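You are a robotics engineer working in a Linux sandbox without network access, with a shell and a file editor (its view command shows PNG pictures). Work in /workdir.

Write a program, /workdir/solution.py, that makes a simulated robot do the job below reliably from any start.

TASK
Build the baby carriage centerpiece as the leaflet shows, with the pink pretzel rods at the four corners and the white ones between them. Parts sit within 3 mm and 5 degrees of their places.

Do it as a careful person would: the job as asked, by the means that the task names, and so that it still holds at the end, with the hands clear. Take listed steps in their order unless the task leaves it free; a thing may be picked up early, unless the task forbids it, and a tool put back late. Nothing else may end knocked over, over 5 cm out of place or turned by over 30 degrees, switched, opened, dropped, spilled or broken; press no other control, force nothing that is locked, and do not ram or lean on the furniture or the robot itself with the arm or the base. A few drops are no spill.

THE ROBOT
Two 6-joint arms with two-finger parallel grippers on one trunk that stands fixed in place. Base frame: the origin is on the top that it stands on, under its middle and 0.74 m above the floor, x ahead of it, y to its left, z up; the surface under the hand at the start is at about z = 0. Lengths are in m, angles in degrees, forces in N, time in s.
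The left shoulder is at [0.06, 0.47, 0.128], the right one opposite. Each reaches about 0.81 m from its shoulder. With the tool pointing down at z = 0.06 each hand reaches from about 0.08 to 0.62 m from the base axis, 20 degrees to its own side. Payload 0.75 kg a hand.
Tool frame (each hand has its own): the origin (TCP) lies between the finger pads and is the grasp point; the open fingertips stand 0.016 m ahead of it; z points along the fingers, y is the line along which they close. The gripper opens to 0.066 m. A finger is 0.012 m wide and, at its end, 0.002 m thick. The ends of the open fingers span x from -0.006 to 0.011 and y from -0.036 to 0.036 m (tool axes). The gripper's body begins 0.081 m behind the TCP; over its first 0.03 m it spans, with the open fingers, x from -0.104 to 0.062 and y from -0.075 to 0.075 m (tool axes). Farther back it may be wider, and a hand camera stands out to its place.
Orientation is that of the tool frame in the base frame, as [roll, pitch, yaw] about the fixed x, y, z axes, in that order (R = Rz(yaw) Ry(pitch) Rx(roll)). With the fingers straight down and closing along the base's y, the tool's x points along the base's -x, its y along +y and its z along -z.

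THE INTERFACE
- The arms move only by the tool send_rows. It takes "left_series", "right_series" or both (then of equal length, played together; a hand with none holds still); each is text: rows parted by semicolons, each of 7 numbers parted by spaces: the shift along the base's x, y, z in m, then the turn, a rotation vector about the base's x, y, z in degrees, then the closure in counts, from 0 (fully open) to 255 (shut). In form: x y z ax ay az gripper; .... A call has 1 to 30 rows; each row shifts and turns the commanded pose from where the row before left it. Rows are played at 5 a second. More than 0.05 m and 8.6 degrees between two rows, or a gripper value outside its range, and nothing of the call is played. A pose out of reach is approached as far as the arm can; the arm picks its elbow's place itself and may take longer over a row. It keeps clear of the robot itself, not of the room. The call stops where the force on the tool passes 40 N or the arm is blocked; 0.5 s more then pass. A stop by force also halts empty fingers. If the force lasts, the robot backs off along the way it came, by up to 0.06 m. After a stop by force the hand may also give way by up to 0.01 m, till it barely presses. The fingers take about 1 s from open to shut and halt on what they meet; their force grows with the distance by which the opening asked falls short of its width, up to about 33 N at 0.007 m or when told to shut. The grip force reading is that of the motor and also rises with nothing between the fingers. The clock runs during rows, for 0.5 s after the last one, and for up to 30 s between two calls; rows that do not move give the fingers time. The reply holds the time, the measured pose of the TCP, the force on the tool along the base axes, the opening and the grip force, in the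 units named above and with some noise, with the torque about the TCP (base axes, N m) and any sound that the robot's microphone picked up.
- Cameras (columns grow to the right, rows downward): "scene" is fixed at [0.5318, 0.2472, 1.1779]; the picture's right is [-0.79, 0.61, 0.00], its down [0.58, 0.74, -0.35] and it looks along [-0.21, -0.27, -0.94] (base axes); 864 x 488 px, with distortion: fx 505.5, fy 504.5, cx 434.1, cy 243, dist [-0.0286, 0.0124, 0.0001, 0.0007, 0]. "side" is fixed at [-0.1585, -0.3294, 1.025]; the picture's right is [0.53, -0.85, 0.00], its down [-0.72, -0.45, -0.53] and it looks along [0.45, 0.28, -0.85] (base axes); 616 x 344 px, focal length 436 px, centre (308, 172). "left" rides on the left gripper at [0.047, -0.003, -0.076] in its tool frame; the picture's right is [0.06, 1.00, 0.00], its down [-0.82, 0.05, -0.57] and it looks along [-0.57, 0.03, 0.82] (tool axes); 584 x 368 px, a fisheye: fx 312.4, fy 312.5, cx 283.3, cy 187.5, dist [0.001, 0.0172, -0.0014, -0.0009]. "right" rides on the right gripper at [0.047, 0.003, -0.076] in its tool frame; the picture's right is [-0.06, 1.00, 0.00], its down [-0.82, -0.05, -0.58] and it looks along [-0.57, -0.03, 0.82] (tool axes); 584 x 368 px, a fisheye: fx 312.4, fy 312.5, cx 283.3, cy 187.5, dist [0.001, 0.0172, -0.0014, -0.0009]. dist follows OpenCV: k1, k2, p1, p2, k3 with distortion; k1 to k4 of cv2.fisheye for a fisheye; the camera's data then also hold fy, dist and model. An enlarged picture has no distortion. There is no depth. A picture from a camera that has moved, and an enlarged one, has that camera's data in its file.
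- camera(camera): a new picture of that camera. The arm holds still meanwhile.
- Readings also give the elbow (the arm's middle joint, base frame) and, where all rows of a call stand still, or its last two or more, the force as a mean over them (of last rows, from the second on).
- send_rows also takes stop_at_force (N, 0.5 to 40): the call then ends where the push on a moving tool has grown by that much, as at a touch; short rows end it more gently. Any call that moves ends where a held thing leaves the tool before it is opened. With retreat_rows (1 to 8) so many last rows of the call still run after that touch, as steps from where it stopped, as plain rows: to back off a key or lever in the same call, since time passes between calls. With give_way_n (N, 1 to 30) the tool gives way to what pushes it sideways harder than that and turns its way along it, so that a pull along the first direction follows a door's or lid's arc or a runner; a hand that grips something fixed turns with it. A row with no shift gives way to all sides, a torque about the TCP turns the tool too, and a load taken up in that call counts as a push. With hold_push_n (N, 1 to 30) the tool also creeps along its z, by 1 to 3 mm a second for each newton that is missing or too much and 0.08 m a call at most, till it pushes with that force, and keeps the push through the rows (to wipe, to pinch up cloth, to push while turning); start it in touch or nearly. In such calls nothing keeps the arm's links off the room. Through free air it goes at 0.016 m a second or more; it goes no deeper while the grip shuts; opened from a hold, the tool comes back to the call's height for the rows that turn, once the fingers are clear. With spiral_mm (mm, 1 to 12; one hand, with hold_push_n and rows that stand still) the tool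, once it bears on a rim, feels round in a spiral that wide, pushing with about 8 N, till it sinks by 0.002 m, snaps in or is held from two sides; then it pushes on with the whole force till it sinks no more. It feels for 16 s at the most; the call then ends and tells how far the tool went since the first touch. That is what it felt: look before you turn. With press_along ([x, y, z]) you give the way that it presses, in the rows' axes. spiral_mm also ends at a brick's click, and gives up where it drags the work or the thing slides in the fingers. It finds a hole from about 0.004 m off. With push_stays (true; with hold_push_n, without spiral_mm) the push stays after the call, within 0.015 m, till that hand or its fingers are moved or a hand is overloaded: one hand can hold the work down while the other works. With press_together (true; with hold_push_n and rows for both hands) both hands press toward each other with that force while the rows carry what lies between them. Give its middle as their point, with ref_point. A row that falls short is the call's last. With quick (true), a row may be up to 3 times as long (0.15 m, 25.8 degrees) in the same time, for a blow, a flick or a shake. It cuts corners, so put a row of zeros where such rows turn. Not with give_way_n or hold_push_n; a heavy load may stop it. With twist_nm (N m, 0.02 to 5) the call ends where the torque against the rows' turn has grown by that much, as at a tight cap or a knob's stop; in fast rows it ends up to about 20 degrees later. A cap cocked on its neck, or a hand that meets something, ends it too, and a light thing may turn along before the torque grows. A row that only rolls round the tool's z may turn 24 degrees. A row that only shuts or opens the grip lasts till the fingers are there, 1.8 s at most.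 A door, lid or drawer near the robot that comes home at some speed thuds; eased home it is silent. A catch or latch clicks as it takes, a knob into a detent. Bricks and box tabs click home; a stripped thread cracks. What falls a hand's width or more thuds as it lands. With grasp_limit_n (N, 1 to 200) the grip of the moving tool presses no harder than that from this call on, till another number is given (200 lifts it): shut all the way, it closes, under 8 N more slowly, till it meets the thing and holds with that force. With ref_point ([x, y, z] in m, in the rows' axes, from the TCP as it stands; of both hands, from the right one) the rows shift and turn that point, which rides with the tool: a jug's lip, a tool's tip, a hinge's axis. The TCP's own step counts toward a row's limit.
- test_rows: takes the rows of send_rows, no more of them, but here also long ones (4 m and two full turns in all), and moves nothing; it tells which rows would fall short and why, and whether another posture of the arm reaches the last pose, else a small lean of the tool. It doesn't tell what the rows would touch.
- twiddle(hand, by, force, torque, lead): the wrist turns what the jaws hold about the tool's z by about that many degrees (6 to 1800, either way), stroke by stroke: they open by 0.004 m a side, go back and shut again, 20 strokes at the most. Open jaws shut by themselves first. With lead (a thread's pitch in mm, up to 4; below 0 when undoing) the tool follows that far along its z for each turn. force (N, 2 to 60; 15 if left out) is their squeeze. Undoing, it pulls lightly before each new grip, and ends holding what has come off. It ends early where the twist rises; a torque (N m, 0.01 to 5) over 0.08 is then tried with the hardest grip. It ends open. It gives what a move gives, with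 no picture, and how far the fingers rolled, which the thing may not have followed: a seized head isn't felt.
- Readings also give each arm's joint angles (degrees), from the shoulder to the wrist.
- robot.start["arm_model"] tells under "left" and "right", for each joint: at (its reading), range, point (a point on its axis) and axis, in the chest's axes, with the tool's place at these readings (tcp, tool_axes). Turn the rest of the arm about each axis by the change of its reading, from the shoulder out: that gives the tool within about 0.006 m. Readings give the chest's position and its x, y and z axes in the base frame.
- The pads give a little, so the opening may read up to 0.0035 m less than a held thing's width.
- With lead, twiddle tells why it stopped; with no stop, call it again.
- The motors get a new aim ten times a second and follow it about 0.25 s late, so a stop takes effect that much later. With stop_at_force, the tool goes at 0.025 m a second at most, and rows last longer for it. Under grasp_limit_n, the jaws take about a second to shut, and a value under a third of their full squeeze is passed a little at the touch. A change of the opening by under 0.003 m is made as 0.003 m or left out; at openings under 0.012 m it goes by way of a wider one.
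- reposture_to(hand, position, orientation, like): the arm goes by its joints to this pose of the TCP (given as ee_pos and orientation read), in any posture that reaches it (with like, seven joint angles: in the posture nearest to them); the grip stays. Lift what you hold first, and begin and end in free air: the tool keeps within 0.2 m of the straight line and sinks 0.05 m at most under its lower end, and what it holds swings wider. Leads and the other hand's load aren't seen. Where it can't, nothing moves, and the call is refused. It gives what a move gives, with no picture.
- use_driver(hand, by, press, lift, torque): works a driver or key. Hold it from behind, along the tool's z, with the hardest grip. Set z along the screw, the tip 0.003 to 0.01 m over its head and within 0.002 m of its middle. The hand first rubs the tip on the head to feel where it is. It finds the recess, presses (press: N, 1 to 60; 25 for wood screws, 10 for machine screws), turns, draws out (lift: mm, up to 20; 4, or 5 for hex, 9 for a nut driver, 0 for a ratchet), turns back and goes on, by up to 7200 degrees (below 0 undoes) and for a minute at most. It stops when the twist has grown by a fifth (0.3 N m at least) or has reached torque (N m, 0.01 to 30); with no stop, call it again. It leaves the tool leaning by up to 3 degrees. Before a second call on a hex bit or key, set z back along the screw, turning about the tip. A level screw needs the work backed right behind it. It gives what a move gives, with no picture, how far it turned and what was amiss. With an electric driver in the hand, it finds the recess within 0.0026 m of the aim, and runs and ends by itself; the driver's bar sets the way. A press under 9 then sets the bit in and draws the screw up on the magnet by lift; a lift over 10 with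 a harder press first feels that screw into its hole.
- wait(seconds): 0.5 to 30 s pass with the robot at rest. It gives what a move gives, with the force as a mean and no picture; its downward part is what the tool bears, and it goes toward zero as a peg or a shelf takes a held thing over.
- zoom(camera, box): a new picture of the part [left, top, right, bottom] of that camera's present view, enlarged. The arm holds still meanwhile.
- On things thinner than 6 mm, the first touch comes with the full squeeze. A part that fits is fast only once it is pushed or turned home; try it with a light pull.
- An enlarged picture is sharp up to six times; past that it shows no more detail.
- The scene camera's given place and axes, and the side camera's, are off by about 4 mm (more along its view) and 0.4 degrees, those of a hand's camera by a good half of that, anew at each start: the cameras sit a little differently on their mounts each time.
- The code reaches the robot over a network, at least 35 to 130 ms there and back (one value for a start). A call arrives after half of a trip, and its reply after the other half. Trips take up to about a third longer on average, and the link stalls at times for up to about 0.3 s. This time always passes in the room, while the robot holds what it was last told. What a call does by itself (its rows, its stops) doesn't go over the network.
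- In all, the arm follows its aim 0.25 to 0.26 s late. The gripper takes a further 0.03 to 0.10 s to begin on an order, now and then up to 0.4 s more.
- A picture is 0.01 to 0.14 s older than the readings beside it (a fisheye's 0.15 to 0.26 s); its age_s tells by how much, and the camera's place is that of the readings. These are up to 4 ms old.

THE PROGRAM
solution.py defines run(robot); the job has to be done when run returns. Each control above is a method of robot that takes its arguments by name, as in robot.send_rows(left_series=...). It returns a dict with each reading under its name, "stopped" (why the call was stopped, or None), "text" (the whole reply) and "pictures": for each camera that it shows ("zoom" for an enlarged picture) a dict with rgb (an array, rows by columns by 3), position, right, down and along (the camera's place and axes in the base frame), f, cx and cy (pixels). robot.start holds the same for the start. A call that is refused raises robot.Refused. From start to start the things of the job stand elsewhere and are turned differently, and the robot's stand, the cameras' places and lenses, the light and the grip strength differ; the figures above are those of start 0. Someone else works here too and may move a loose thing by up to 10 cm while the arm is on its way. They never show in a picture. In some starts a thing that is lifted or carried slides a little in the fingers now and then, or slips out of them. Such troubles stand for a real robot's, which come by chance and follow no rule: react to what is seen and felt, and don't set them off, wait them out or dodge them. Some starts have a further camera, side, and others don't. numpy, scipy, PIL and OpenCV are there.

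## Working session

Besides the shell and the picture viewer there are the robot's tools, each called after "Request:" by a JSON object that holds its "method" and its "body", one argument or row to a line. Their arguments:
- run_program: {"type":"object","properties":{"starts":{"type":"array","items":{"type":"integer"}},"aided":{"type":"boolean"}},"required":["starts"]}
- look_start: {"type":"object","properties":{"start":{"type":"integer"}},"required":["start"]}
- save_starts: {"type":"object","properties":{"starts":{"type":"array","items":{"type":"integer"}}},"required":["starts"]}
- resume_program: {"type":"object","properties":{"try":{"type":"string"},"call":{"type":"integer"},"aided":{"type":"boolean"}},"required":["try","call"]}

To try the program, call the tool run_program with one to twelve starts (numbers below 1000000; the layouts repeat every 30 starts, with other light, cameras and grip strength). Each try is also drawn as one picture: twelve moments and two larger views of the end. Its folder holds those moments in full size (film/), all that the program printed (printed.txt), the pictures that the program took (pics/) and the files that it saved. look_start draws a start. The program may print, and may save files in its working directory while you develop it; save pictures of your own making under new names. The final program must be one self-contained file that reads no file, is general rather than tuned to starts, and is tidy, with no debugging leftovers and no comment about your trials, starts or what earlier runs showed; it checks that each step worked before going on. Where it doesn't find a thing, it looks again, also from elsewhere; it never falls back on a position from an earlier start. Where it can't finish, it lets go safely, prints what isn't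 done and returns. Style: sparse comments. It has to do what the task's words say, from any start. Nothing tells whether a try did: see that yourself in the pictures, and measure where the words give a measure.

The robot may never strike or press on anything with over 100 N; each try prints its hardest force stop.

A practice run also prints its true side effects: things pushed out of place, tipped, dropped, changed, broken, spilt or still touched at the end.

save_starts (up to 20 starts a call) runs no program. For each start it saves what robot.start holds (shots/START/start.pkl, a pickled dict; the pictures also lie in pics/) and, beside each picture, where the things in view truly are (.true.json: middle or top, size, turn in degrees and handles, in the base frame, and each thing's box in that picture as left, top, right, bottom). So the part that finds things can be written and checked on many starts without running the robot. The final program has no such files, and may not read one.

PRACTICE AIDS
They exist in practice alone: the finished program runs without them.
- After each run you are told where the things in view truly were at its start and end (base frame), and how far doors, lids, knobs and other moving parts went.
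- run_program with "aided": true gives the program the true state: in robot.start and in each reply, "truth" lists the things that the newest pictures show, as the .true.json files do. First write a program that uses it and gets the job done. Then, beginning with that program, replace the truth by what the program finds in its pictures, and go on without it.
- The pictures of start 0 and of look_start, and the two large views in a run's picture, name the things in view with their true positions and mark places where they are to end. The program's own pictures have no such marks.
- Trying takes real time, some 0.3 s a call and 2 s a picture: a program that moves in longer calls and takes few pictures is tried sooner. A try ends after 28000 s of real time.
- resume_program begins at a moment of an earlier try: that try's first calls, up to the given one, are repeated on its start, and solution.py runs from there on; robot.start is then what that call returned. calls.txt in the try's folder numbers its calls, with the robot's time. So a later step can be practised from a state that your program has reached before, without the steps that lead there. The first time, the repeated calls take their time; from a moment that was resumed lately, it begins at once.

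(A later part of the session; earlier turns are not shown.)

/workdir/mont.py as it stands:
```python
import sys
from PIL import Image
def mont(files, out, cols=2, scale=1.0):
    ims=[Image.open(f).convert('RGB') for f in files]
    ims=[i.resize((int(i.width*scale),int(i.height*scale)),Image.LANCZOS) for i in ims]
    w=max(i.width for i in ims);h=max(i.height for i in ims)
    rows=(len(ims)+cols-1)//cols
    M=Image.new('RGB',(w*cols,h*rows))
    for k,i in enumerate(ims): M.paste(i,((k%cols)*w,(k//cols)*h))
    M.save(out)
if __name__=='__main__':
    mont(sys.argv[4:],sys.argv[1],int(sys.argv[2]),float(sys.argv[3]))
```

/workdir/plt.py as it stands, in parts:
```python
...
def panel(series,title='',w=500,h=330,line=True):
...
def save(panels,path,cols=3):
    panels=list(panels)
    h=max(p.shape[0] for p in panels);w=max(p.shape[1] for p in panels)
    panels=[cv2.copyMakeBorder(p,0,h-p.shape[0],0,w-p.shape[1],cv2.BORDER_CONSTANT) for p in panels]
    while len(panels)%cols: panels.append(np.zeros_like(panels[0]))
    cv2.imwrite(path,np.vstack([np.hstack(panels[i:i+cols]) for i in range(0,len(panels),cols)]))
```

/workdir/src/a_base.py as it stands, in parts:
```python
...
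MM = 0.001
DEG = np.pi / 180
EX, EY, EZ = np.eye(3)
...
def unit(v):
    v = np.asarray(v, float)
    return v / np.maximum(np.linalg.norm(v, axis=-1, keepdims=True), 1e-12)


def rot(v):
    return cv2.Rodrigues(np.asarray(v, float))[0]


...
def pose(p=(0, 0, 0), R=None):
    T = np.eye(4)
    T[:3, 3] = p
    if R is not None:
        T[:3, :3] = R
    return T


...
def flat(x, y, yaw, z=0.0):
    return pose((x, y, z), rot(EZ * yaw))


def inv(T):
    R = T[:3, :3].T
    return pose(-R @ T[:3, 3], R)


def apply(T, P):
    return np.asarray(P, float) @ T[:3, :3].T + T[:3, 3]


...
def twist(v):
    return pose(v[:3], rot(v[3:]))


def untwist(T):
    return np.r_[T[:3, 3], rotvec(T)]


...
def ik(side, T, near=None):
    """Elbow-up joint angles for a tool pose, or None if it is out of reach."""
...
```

View /workdir/tmp/a.png

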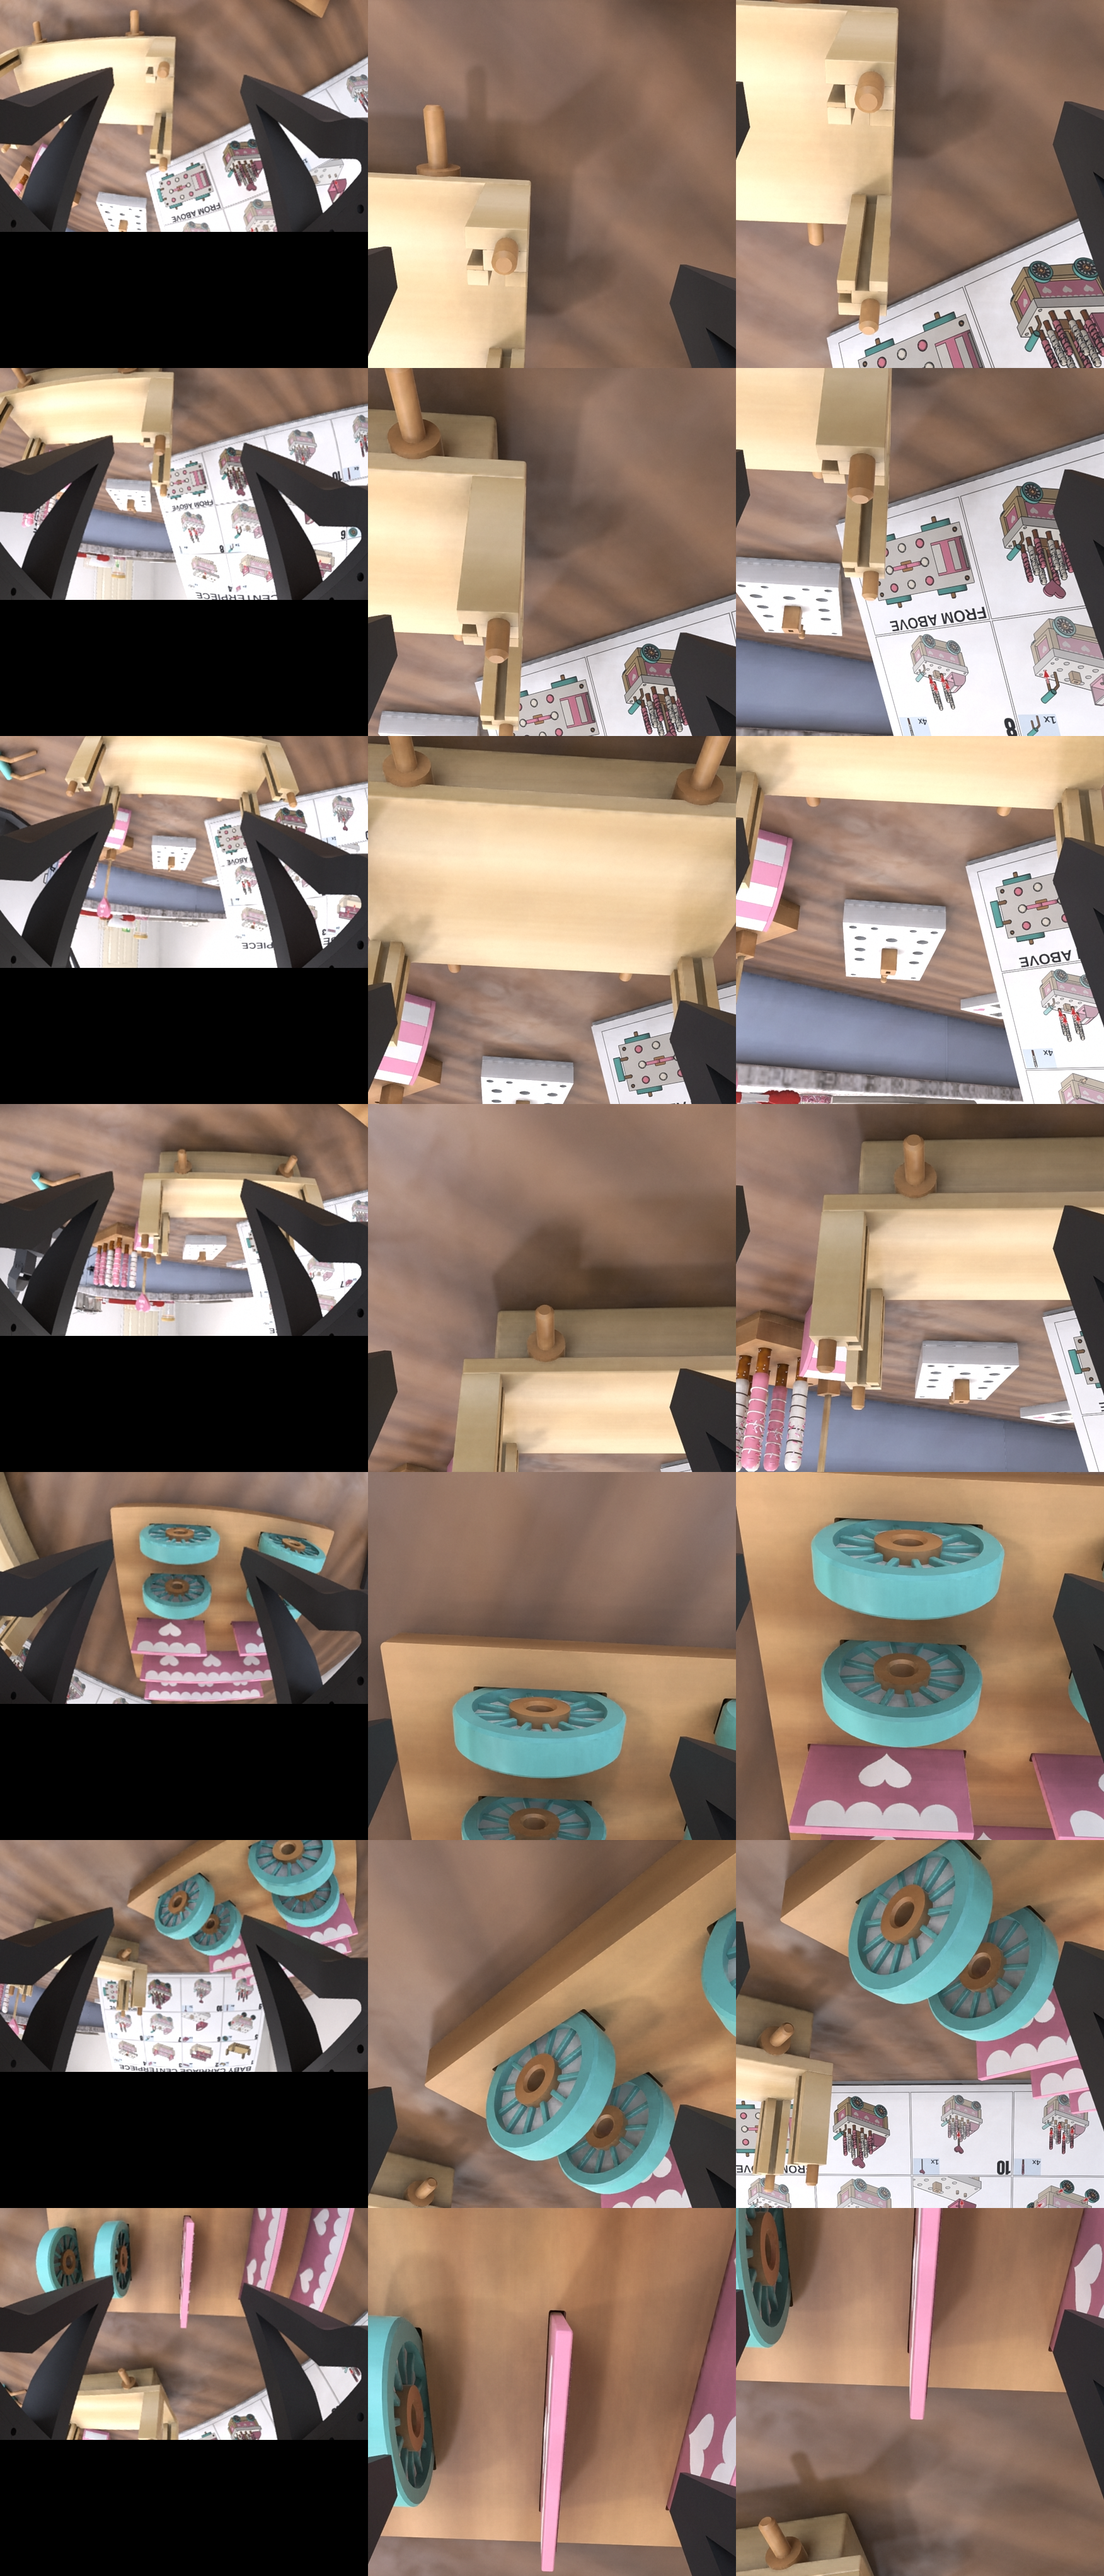

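```bash
cd /workdir; rm -f tmp/a.png; P=runs/005_start0/pics; cat $P/185_zoom.json; echo; cat $P/184_left.json; python3 mont.py tmp/a.png 4 0.8 $P/{225,226,231,232,237,238,243,249,256,257}_zoom.png $P/{259,263}_right.png
```

```text
{"position": [0.3257, 0.1191, 0.219], "right": [0.7289, 0.6847, 0.0045], "down": [0.5643, -0.6045, 0.5624], "along": [0.3877, -0.4073, -0.827], "f": 648.7, "cx": 267.6, "cy": 569.9, "age_s": 0.167}
{"position": [0.3257, 0.1191, 0.219], "right": [0.7289, 0.6846, 0.0045], "down": [0.5643, -0.6045, 0.5623], "along": [0.3877, -0.4073, -0.827], "f": 312.4, "cx": 283.3, "cy": 187.5, "fy": 312.5, "dist": [0.001, 0.0172, -0.0014, -0.0009], "model": "fisheye", "age_s": 0.197}
```

View /workdir/tmp/a.png

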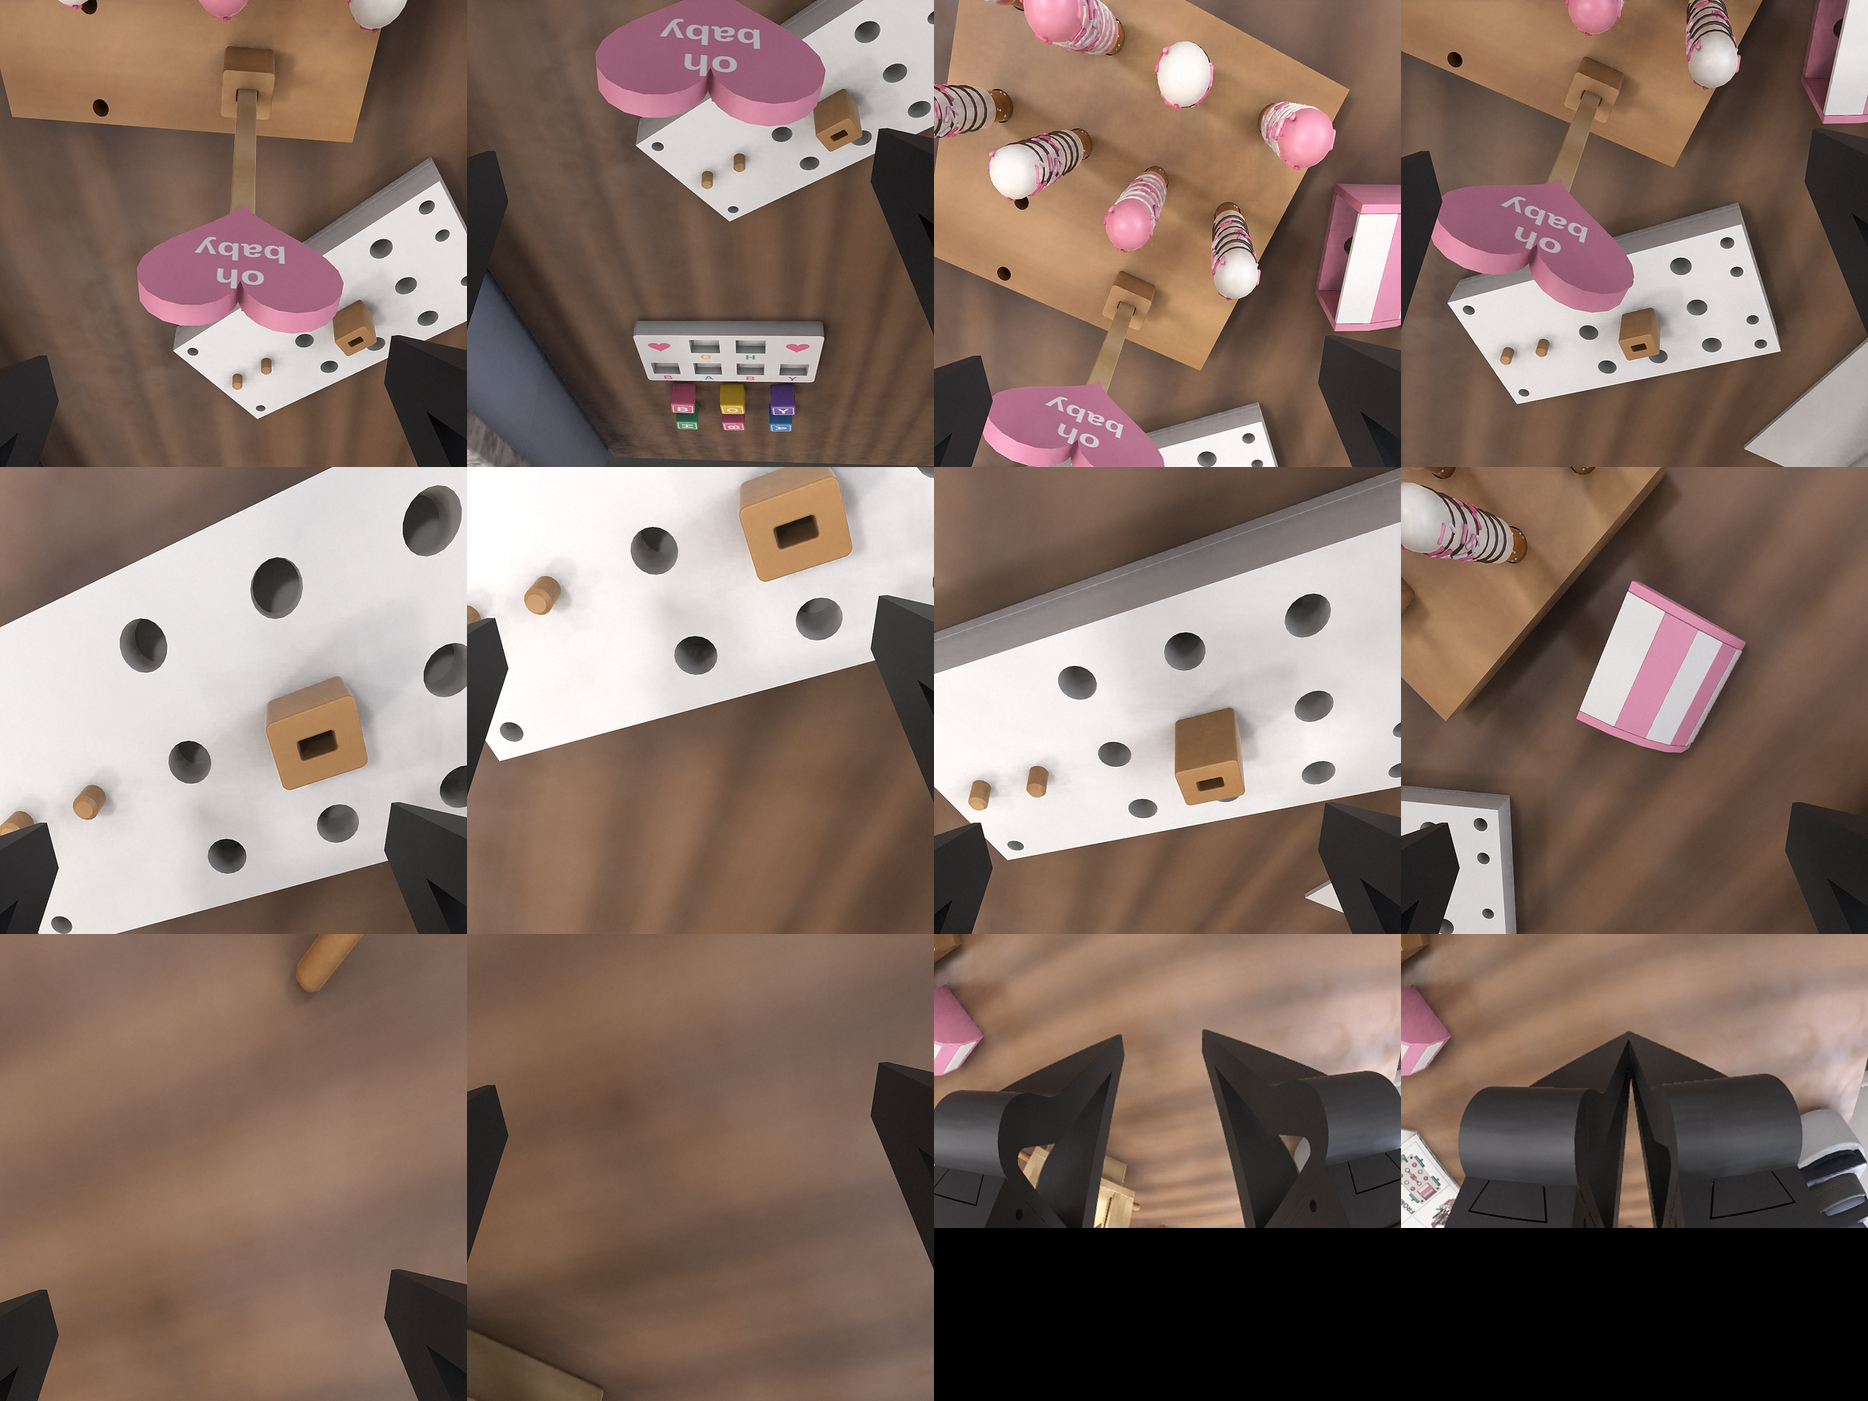

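```bash
cd /workdir
cat > src/b_vision.py <<'EOF'


# ---------------------------------------------------------------- pictures

class View:
    """A picture and its camera; T is the camera's pose in whatever frame the caller works in."""

    def __init__(self, pic):
        self.rgb = np.asarray(pic['rgb'])
        u, _, vt = np.linalg.svd(np.c_[pic['right'], pic['down'], pic['along']])
        self.T = pose(pic['position'], u @ vt)
        self.f = float(pic['f'])
        self.focal = np.array([self.f, pic.get('fy', self.f)])
        self.centre = np.array([pic['cx'], pic['cy']]) - 0.5
        self.lens, self.dist = pic.get('model'), pic.get('dist')
        self.size = np.array(self.rgb.shape[1::-1])
        self.slopes = {}

    def pixels(self, P):
        C = (np.asarray(P, float).reshape(-1, 3) - self.T[:3, 3]) @ self.T[:3, :3]
        xy = C[:, :2] / np.maximum(C[:, 2:], 1e-4)
        r2 = (xy ** 2).sum(1, keepdims=True)
        if self.lens == 'fisheye':
            xy = xy * fisheye_gain(r2, self.dist)
        elif self.lens:
            k1, k2, p1, p2, k3 = self.dist
            r2 = np.minimum(r2, 2.0)
            x, y = xy[:, :1], xy[:, 1:]
            xy = xy * (1 + r2 * (k1 + r2 * (k2 + r2 * k3))) + np.c_[
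                2 * p1 * x * y + p2 * (r2 + 2 * x * x), p1 * (r2 + 2 * y * y) + 2 * p2 * x * y]
        return xy * self.focal + self.centre

    def inside(self, uv, margin=0):
        return ((uv > margin) & (uv < self.size - 1 - margin)).all(-1)

    def slope(self, blur):
        """Colour gradients, in units of what a faint edge gives."""
        if blur not in self.slopes:
            c = np.log(cv2.GaussianBlur(self.rgb.astype(np.float32), (0, 0), blur) + 24)
            c = c @ np.float32([[0.33, 1.6, 0.7], [0.34, -1.6, 0.7], [0.33, 0, -1.4]]) * np.float32(blur + 0.5)
            self.slopes[blur] = [cv2.Sobel(c, -1, i, 1 - i, ksize=3, scale=1 / (8 * 0.016)) for i in (1, 0)]
        return self.slopes[blur]


def fisheye_gain(r2, dist):
    r = np.sqrt(r2) + 1e-9
    t = np.arctan(r)
    return t * (1 + sum(k * t ** (2 * i + 2) for i, k in enumerate(dist))) / r


def sample(image, uv):
    uv = np.asarray(uv, np.float32)
    flat_uv = uv.reshape(-1, 2)
    padded = np.zeros((-(-len(flat_uv) // 1024) * 1024, 2), np.float32)
    padded[:len(flat_uv)] = flat_uv
    got = cv2.remap(image, padded.reshape(-1, 1024, 2), None, cv2.INTER_LINEAR, borderMode=cv2.BORDER_CONSTANT)
    return got.reshape(len(padded), -1)[:len(flat_uv)].reshape(uv.shape[:-1] + image.shape[2:])


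# ---------------------------------------------------------------- solids

WOOD, DOWEL, WHITE, PINK, TEAL, DARK, BOARD, CRUST, COATING, ROBOT = range(1, 11)


class Shape:
    """A union of convex solids, with the lines at which it may show an edge."""

    def __init__(self):
        self.hulls, self.tubes, self.lines, self.outlines = [], [], [], []

    def prism(self, corners, z0, z1, paint, T=np.eye(4), weight=1.0, creases=True):
        c = np.asarray(corners, float)
        d = np.roll(c, -1, 0) - c
        if (c[:, 0] * d[:, 1] - c[:, 1] * d[:, 0]).sum() < 0:
            return self.prism(c[::-1], z0, z1, paint, T, weight, creases)
        low, high = (apply(T, np.c_[c, np.full(len(c), z)]) for z in (z0, z1))
        normals = np.r_[unit(np.c_[d[:, 1], -d[:, 0], np.zeros(len(c))]), [-EZ, EZ]] @ T[:3, :3].T
        self.hulls.append((normals, (normals * np.r_[low, low[:1], high[:1]]).sum(1), paint, np.r_[low, high]))
        if weight:
            for a, b in [(low, np.roll(low, -1, 0)), (high, np.roll(high, -1, 0))] + [(low, high)] * creases:
                self.lines += [(p, q, weight) for p, q in zip(a, b)]
        return self

    def box(self, x, y, z, paint, T=np.eye(4), weight=1.0):
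        return self.prism([(x[0], y[0]), (x[1], y[0]), (x[1], y[1]), (x[0], y[1])], min(z), max(z), paint, T, weight)

    def ring(self, centre, axis, r, weight=1.0):
        u = unit(np.cross(axis, EX if abs(axis[0]) < 0.9 else EY))
        a = np.linspace(0, 2 * np.pi, 25 if r < 0.01 else 61)[:, None]
        r = r * (1 + a[1, 0] ** 2 / 12)
        p = np.asarray(centre) + r * (np.cos(a) * u + np.sin(a) * np.cross(axis, u))
        self.lines += [(s, e, weight) for s, e in zip(p, p[1:])]
        return self

    def tube(self, a, b, r, paint, weight=1.0, rings=(1, 1), r_end=None):
        a, b, r_end = np.asarray(a, float), np.asarray(b, float), r if r_end is None else r_end
        self.tubes.append((a, b, r, r_end, paint))
        if weight:
            self.outlines.append((a, b, r, r_end, weight))
        for end, radius, shown in zip((a, b), (r, r_end), rings):
            if shown and weight:
                self.ring(end, unit(b - a), radius, weight * shown)
        return self

    def hole(self, centre, axis, r, weight=1.0):
        centre = np.asarray(centre, float)
        self.tubes.append((centre - 2e-5 * axis, centre + 2e-5 * axis, r, r, DARK))
        return self.ring(centre, axis, r, weight)

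    def add(self, other, T=np.eye(4), weight=1.0):
        R = T[:3, :3]
        self.hulls += [(n @ R.T, d + n @ R.T @ T[:3, 3], p, apply(T, c)) for n, d, p, c in other.hulls]
        self.tubes += [(apply(T, a), apply(T, b), r, e, p) for a, b, r, e, p in other.tubes]
        if weight:
            self.lines += [(apply(T, a), apply(T, b), w * weight) for a, b, w in other.lines]
            self.outlines += [(apply(T, a), apply(T, b), r, e, w * weight) for a, b, r, e, w in other.outlines]
        return self

    def corners(self):
        pts = [c for _, _, _, c in self.hulls]
        for a, b, r, e, _ in self.tubes:
            pad = max(r, e) * np.sqrt(np.maximum(1 - unit(b - a) ** 2, 0))
            pts.append([a - pad, a + pad, b - pad, b + pad])
        return np.concatenate(pts)

    def cast(self, eye, D):
        """Nearest hit of the unit rays D from eye: distance, paint and normal."""
        best, paint, normal = np.full(len(D), np.inf), np.zeros(len(D), int), np.zeros((len(D), 3))

        def near(centre, radius):
            c = centre - eye
            along = D @ c
            return np.flatnonzero((c @ c - along ** 2 < radius ** 2) & (along > -radius))

        def take(rows, hit, t, n, p):
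            hit &= (t > 1e-4) & (t < best[rows])
            best[rows[hit]], paint[rows[hit]], normal[rows[hit]] = t[hit], p, n[hit]

        with np.errstate(all='ignore'):
            for n, d, p, c in self.hulls:
                mid = c.mean(0)
                rows = near(mid, np.linalg.norm(c - mid, axis=1).max() * 1.01)
                if len(rows):
                    rate = D[rows] @ n.T
                    t = (d - n @ eye) / rate
                    enter = np.where(rate < 0, t, -np.inf)
                    t0 = enter.max(1)
                    take(rows, t0 <= np.where(rate >= 0, t, np.inf).min(1), t0, n[enter.argmax(1)], p)
            for a, b, r0, r1, p in self.tubes:
                length = np.linalg.norm(b - a)
                rows = near((a + b) / 2, np.hypot(length / 2, max(r0, r1)) * 1.01)
                if not len(rows):
                    continue
                k, o, d = (b - a) / length, eye - a, D[rows]
                oz, dz, taper = o @ k, d @ k, (r1 - r0) / length
                op, dp, ro = o - oz * k, d - dz[:, None] * k, r0 + taper * (o @ k)
                A, B = (dp ** 2).sum(1) - (taper * dz) ** 2, dp @ op - ro * taper * dz
                t = (-B - np.sqrt(B * B - A * (op @ op - ro * ro))) / A
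                z = oz + t * dz
                take(rows, (z >= 0) & (z <= length), t, unit(unit(op + t[:, None] * dp) - taper * k), p)
                for z, r, sign in ((0, r0, -1), (length, r1, 1)):
                    t = (z - oz) / dz
                    hit = (((op + t[:, None] * dp) ** 2).sum(1) <= r * r) & (sign * dz < 0)
                    take(rows, hit, t, np.tile(sign * k, (len(rows), 1)), p)
        return best, paint, normal

    def edge_points(self, eye, pitch):
        """Points on all lines and outlines, about pitch radians apart as seen from eye."""
        lines = list(self.lines)
        for a, b, r0, r1, w in self.outlines:
            length = np.linalg.norm(b - a)
            k = (b - a) / length
            z = (eye - a) @ k
            out = eye - a - z * k
            c = (r0 + (r1 - r0) / length * z) / max(np.linalg.norm(out), 1e-9)
            if abs(c) < 1:
                for sign in (1, -1):
                    n = c * unit(out) + sign * np.sqrt(1 - c * c) * np.cross(k, unit(out))
                    lines.append((a + r0 * n, b + r1 * n, w))
        A, B, W = (np.array(x) for x in zip(*lines))
        span = np.linalg.norm(unit(A - eye) - unit(B - eye), axis=1) / pitch
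        marks = np.r_[0, np.cumsum(span)]
        at = np.arange(0.5, marks[-1])
        i = np.searchsorted(marks, at) - 1
        return A[i] + ((at - marks[i]) / span[i])[:, None] * (B - A)[i], unit(B - A)[i], W[i]


def cast_all(things, eye, D):
    best, paint, normal = np.full(len(D), np.inf), np.zeros(len(D), int), np.zeros((len(D), 3))
    for shape, T in things:
        t, p, n = shape.cast(apply(inv(T), eye), D @ T[:3, :3])
        hit = t < best
        best[hit], paint[hit], normal[hit] = t[hit], p[hit], n[hit] @ T[:3, :3].T
    return best, paint, normal


# ---------------------------------------------------------------- fitting shapes to edges

class Edges:
    """The visible edge points of a shape in one view."""

    def __init__(self, shape, T, view, others=(), step=5.0):
        eye = view.T[:3, 3]
        P, along, weight = shape.edge_points(apply(inv(T), eye), step / view.f)
        keep = view.inside(view.pixels(apply(T, P)), 4) & ((apply(T, P) - eye) @ view.T[:3, 2] > 0.01)
        P, along, weight = P[keep], along[keep], weight[keep]
        depth = np.linalg.norm(apply(T, P) - eye, axis=1)
        ray = unit(apply(T, P) - eye)
        across = unit(np.cross(ray, along @ T[:3, :3].T))
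        n, lean = len(P), max(0.8 / view.f, 0.0004)
        t, paint, normal = cast_all([(shape, T), *others], eye, unit(np.r_[ray + lean * across, ray - lean * across]))
        t, paint, normal = t.reshape(2, n), paint.reshape(2, n), normal.reshape(2, n, 3)
        slack = 0.0006 + depth * lean / np.maximum(np.abs((normal * ray).sum(2)), 0.08) * 1.5
        jump = np.abs(np.minimum(t[0], 9) - np.minimum(t[1], 9)) > slack.sum(0) + 0.002
        crease = (normal[0] * normal[1]).sum(1) < 0.8
        keep = (t > depth - slack).all(0) & (t < depth + slack).any(0) & (paint != ROBOT).all(0)
        keep &= (paint[0] != paint[1]) | jump | crease
        self.view, self.P, self.along, self.paint = view, P[keep], along[keep], paint[:, keep]
        self.across, self.depth = across[keep], depth[keep]
        self.weight = (weight * np.where(paint[0] != paint[1], 1.0, 0.6))[keep]
        self.place(T)

    def place(self, T):
        W = apply(T, self.P)
        self.uv = self.view.pixels(W)
        tangent = unit(self.view.pixels(W + 1e-4 * self.along @ T[:3, :3].T) - self.uv)
        self.normal = np.c_[-tangent[:, 1], tangent[:, 0]]
        self.normal *= np.sign(((self.view.pixels(W + 1e-4 * self.across) - self.uv) * self.normal).sum(1))[:, None]
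        g = np.stack([((self.view.pixels(W + 1e-5 * T[:3, k]) - self.uv) * self.normal).sum(1) for k in range(3)], 1) / 1e-5
        self.J = np.c_[g, np.cross(self.P, g)]

    def strength(self, uv, blur, normal=None):
        """Edge strength across the model's edges at the pixels uv (points by places by 2)."""
        n = (self.normal if normal is None else normal)[:, None, None, :].astype(np.float32)
        gx, gy = (sample(g, uv) for g in self.view.slope(blur))
        across, along = gx * n[..., 0] + gy * n[..., 1], gx * n[..., 1] - gy * n[..., 0]
        g = np.sqrt(np.maximum((across ** 2).sum(2) - 3 * (along ** 2).sum(2), 0))
        return g * (1 - 0.9 * (np.einsum('ijk,ik->ij', across, CONTRAST[self.paint[0], self.paint[1]]) < 0))

    def peaks(self, reach, blur):
        """Offsets in pixels and merits of the best few edges along each point's normal."""
        stride = max(1.0, blur / 1.5)
        d = np.arange(-np.ceil(reach / stride) - 1, np.ceil(reach / stride) + 2) * stride
        g = self.strength(self.uv[:, None] + d[None, :, None] * self.normal[:, None], blur)
        a, b, c = g[:, :-2], g[:, 1:-1], g[:, 2:]
        merit = np.where((b > a) & (b >= c), b * b / (b * b + 1), 0)
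        offset = d[1:-1] + stride * 0.5 * (a - c) / np.minimum(a - 2 * b + c, -1e-6)
        top = np.argsort(-merit - 1e-3 * b * (merit > 0), axis=1)[:, :4]
        return np.take_along_axis(offset, top, 1), np.take_along_axis(merit, top, 1)


def contrast_table():
    """For each pair of paints, the colour direction (light, red, yellow) in which the first exceeds the second."""
    table = np.zeros((11, 11, 3), np.float32)
    rules = [(TEAL, (0, WOOD, DOWEL, WHITE, PINK, BOARD), (0, -1, 0)), (PINK, (WOOD, DOWEL, BOARD), (0, 0.5, -1)),
             (PINK, (WHITE,), (0, 1, 0)), (PINK, (0,), (0, 1, -1)), (WHITE, (0, DARK, BOARD), (1, 0, -0.3)),
             (WHITE, (DOWEL, CRUST, WOOD), (0, -0.3, -1)), (BOARD, (DARK,), (1, 0, 0)), (WOOD, (DOWEL,), (0, -1, 0))]
    for a, others, direction in rules:
        for b in others:
            table[a, b], table[b, a] = direction, np.negative(direction)
    return table


CONTRAST = contrast_table()


class Fit:
    """A shape's pose, refined on the edges in some views; cov is that of the start pose, in the shape's frame."""

    def __init__(self, shape, T, views, cov, others=(), reach=2 * MM, mean=None):
        self.T, mean = T, T if mean is None else mean
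        prior = np.linalg.inv(cov)
        self.cov, self.support, self.count = cov, 0.0, 0
        for stage, part in enumerate((1.0, 0.45, 0.2, 0.0, 0.0)):
            if stage in (0, 2, 4):
                self.edges = [e for e in (Edges(shape, self.T, v, others) for v in views) if len(e.P) > 3]
            if not self.edges:
                return
            found = []
            for e in self.edges:
                e.place(self.T)
                px = max(2.5, part * reach * e.view.f / np.median(e.depth))
                found.append((*e.peaks(px * 1.3, 1.0 if px < 12 else 2.0), np.full(len(e.P), px)))
            offset, merit, px = (np.concatenate(x) for x in zip(*found))
            J, weight = (np.concatenate([getattr(e, k) for e in self.edges]) for k in ('J', 'weight'))
            x, drift = np.zeros(6), untwist(inv(mean) @ self.T)
            for width in (0.6, 0.45, 0.35, 0.28, 0.28):
                sigma = (px * width)[:, None]
                vote = merit * np.exp(-0.5 * ((offset - (J @ x)[:, None]) / sigma) ** 2)
                total = vote.sum(1)
                w = weight * total / (total + 0.25) / (sigma[:, 0] ** 2 * 4)
                H = J.T @ (J * w[:, None]) + prior
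                x = np.linalg.solve(H, J.T @ (w * (vote * offset).sum(1) / (total + 1e-9)) - prior @ drift)
            self.T = self.T @ twist(x)
        self.miss = np.take_along_axis(offset - (J @ x)[:, None], vote.argmax(1)[:, None], 1)[:, 0]
        self.hit = (merit * np.exp(-0.5 * (offset - (J @ x)[:, None]) ** 2 / 1.2 ** 2)).max(1)
        self.cov, self.count = np.linalg.inv(H), len(J)
        self.support = float((self.hit * weight).sum() / weight.sum())


def spread(*sigmas):
    """Covariance from three sigmas in mm and three in degrees."""
    return np.diag((np.array(sigmas, float) * np.r_[[MM] * 3, [DEG] * 3]) ** 2)


def shift_search(shape, T, view, reach, others=(), count=1):
    """The poses, turned about the camera by up to reach pixels, at which most of the edges are found."""
    e = Edges(shape, T, view, others, step=9.0)
    if len(e.P) < 8:
        return []
    stride = max(1.5, reach / 16)
    grid = np.arange(-reach, reach + 0.1, stride)
    d = np.stack(np.meshgrid(grid, grid), -1).reshape(-1, 2)
    rows = np.linspace(0, len(e.P) - 1, min(len(e.P), 300)).astype(int)
    e.paint, normal = e.paint[:, rows], e.normal[rows]
    g = e.strength(e.uv[rows, None] + d[None], float(np.clip(round(stride * 0.7), 1, 4)), normal) ** 2
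    score = (e.weight[rows] @ (g / (g + 2))).reshape(len(grid), -1)
    tops = np.flatnonzero(score == ndimage.maximum_filter(score, 3))
    centre, eye = apply(T, e.P.mean(0)), view.T[:3, 3]
    axes = view.T[:3, :2].T
    rate = np.stack([view.pixels(centre + np.cross(a, centre - eye) * 1e-4)[0] - view.pixels(centre)[0] for a in axes], 1) / 1e-4
    best = tops[np.argsort(-score.flat[tops])[:count]]
    return [pose(eye) @ pose(R=rot(np.linalg.solve(rate, d[k]) @ axes)) @ pose(-eye) @ T for k in best]
EOF
cat > dev.py <<'EOF'
import sys, json, glob, pickle, os
sys.path.insert(0,'/workdir')
import plt
from PIL import Image
def load_src(files=None):
    fs=sorted(glob.glob('/workdir/src/*.py')) if files is None else [glob.glob(f'/workdir/src/{f}_*.py')[0] for f in files]
    g={}
    for f in fs: exec(compile(open(f).read(),f,'exec'),g)
    return g
globals().update({k:v for k,v in load_src().items() if not k.startswith('__')})
np.set_printoptions(precision=2,suppress=True,linewidth=220)
def lv(path):
    path=path.replace('.png','')
    d=json.load(open(path+'.json'));d['rgb']=np.array(Image.open(path+'.png').convert('RGB'))
    return View(d)
def pic(run,n): return lv(glob.glob(f'/workdir/runs/{run}/pics/{n:03d}_*.png')[0])
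def draw(view,things,scale=1.0,others=(),step=4,crop=None):
    im=cv2.resize(view.rgb[:,:,::-1].copy(),None,fx=scale,fy=scale,interpolation=cv2.INTER_CUBIC)
    for k,(sh,T) in enumerate(things):
        if not (sh.lines or sh.outlines): continue
        e=Edges(sh,T,view,[t for j,t in enumerate(things) if j!=k]+list(others),step=step/scale)
        for p in e.uv: cv2.circle(im,tuple(int(v) for v in ((p+0.5)*scale-0.5)*16),14,[(255,0,0),(0,200,0),(0,0,255),(255,0,255),(0,255,255)][k%5],-1,cv2.LINE_AA,4)
    if crop: im=im[int(crop[1]*scale):int(crop[3]*scale),int(crop[0]*scale):int(crop[2]*scale)]
    return im
def back(view,uv,z=None,plane=None):
    xy=(np.atleast_2d(uv)-view.centre)/view.focal
    D=np.c_[xy,np.ones(len(xy))]@view.T[:3,:3].T;o=view.T[:3,3]
    n,d=(EZ,z) if plane is None else plane
    return o+D*((d-o@n)/(D@n))[:,None]
def rectify(view,T,x,y,res):
    X,Y=np.meshgrid(np.arange(x[0],x[1],res),np.arange(y[1],y[0],-res))
    uv=view.pixels(apply(T,np.c_[X.ravel(),Y.ravel(),np.zeros(X.size)])).reshape(X.shape+(2,)).astype(np.float32)
    return cv2.remap(view.rgb[:,:,::-1].copy(),uv,None,cv2.INTER_CUBIC)
def grid(im,x,y,res,step=0.01):
    im=im.copy();ov=im.copy()
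    for v in np.arange(np.ceil(x[0]/step),x[1]/step):
        u=int(round((v*step-x[0])/res));cv2.line(ov,(u,0),(u,im.shape[0]),(255,0,0));cv2.putText(im,f'{v*step*1000:.0f}',(u+1,10),0,0.33,(0,255,255))
    for v in np.arange(np.ceil(y[0]/step),y[1]/step):
        u=int(round((y[1]-v*step)/res));cv2.line(ov,(0,u),(im.shape[1],u),(255,0,0));cv2.putText(im,f'{v*step*1000:.0f}',(0,u-1),0,0.33,(0,255,255))
    return cv2.addWeighted(im,0.75,ov,0.25,0)
def show(T): return f'[{T[0,3]*1000:.1f} {T[1,3]*1000:.1f} {T[2,3]*1000:.1f}] rpy {Rotation.from_matrix(T[:3,:3]).as_euler("xyz",degrees=True)}'
EOF
rm -f tmp/a.png; cat > tmp/g1.py <<'EOF'
from dev import *
R='002_start0'
v=pic(R,10);x=(-.11,.11);y=(-.06,.06);res=.00025
a=grid(rectify(v,flat(.533,-.305,126*DEG,0.02),x,y,res),x,y,res)
v=pic(R,8);y=(-.08,.08)
b=grid(rectify(v,flat(.307,-.012,-140*DEG,0.048),x,y,res),x,y,res)
c=grid(rectify(v,flat(.307,-.012,-140*DEG,0.102),x,y,res),x,y,res)
v=pic(R,6)
d=grid(rectify(v,flat(.307,-.012,-140*DEG,0.048),x,y,res),x,y,res)
plt.save([a,b,c,d],'tmp/a.png',2)
EOF
PYTHONPATH=. python3 tmp/g1.py
```

```text
Traceback (most recent call last):
  File "/workdir/tmp/g1.py", line 1, in <module>
    from dev import *
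  File "/workdir/dev.py", line 3, in <module>
    import plt
  File "/workdir/plt.py", line 1, in <module>
    import cv2, numpy as np
ModuleNotFoundError: No module named 'cv2'
```

View /workdir/tmp/a.png

```text
The path /workdir/tmp/a.png does not exist. Please provide a valid path.
```

```bash
cd /workdir; echo $PYTHONPATH; printf '#!/bin/sh\nPYTHONPATH=/workdir:$PYTHONPATH exec python3 "$@"\n' > py; chmod +x py; ./py tmp/g1.py
```

```text
(no output)
```

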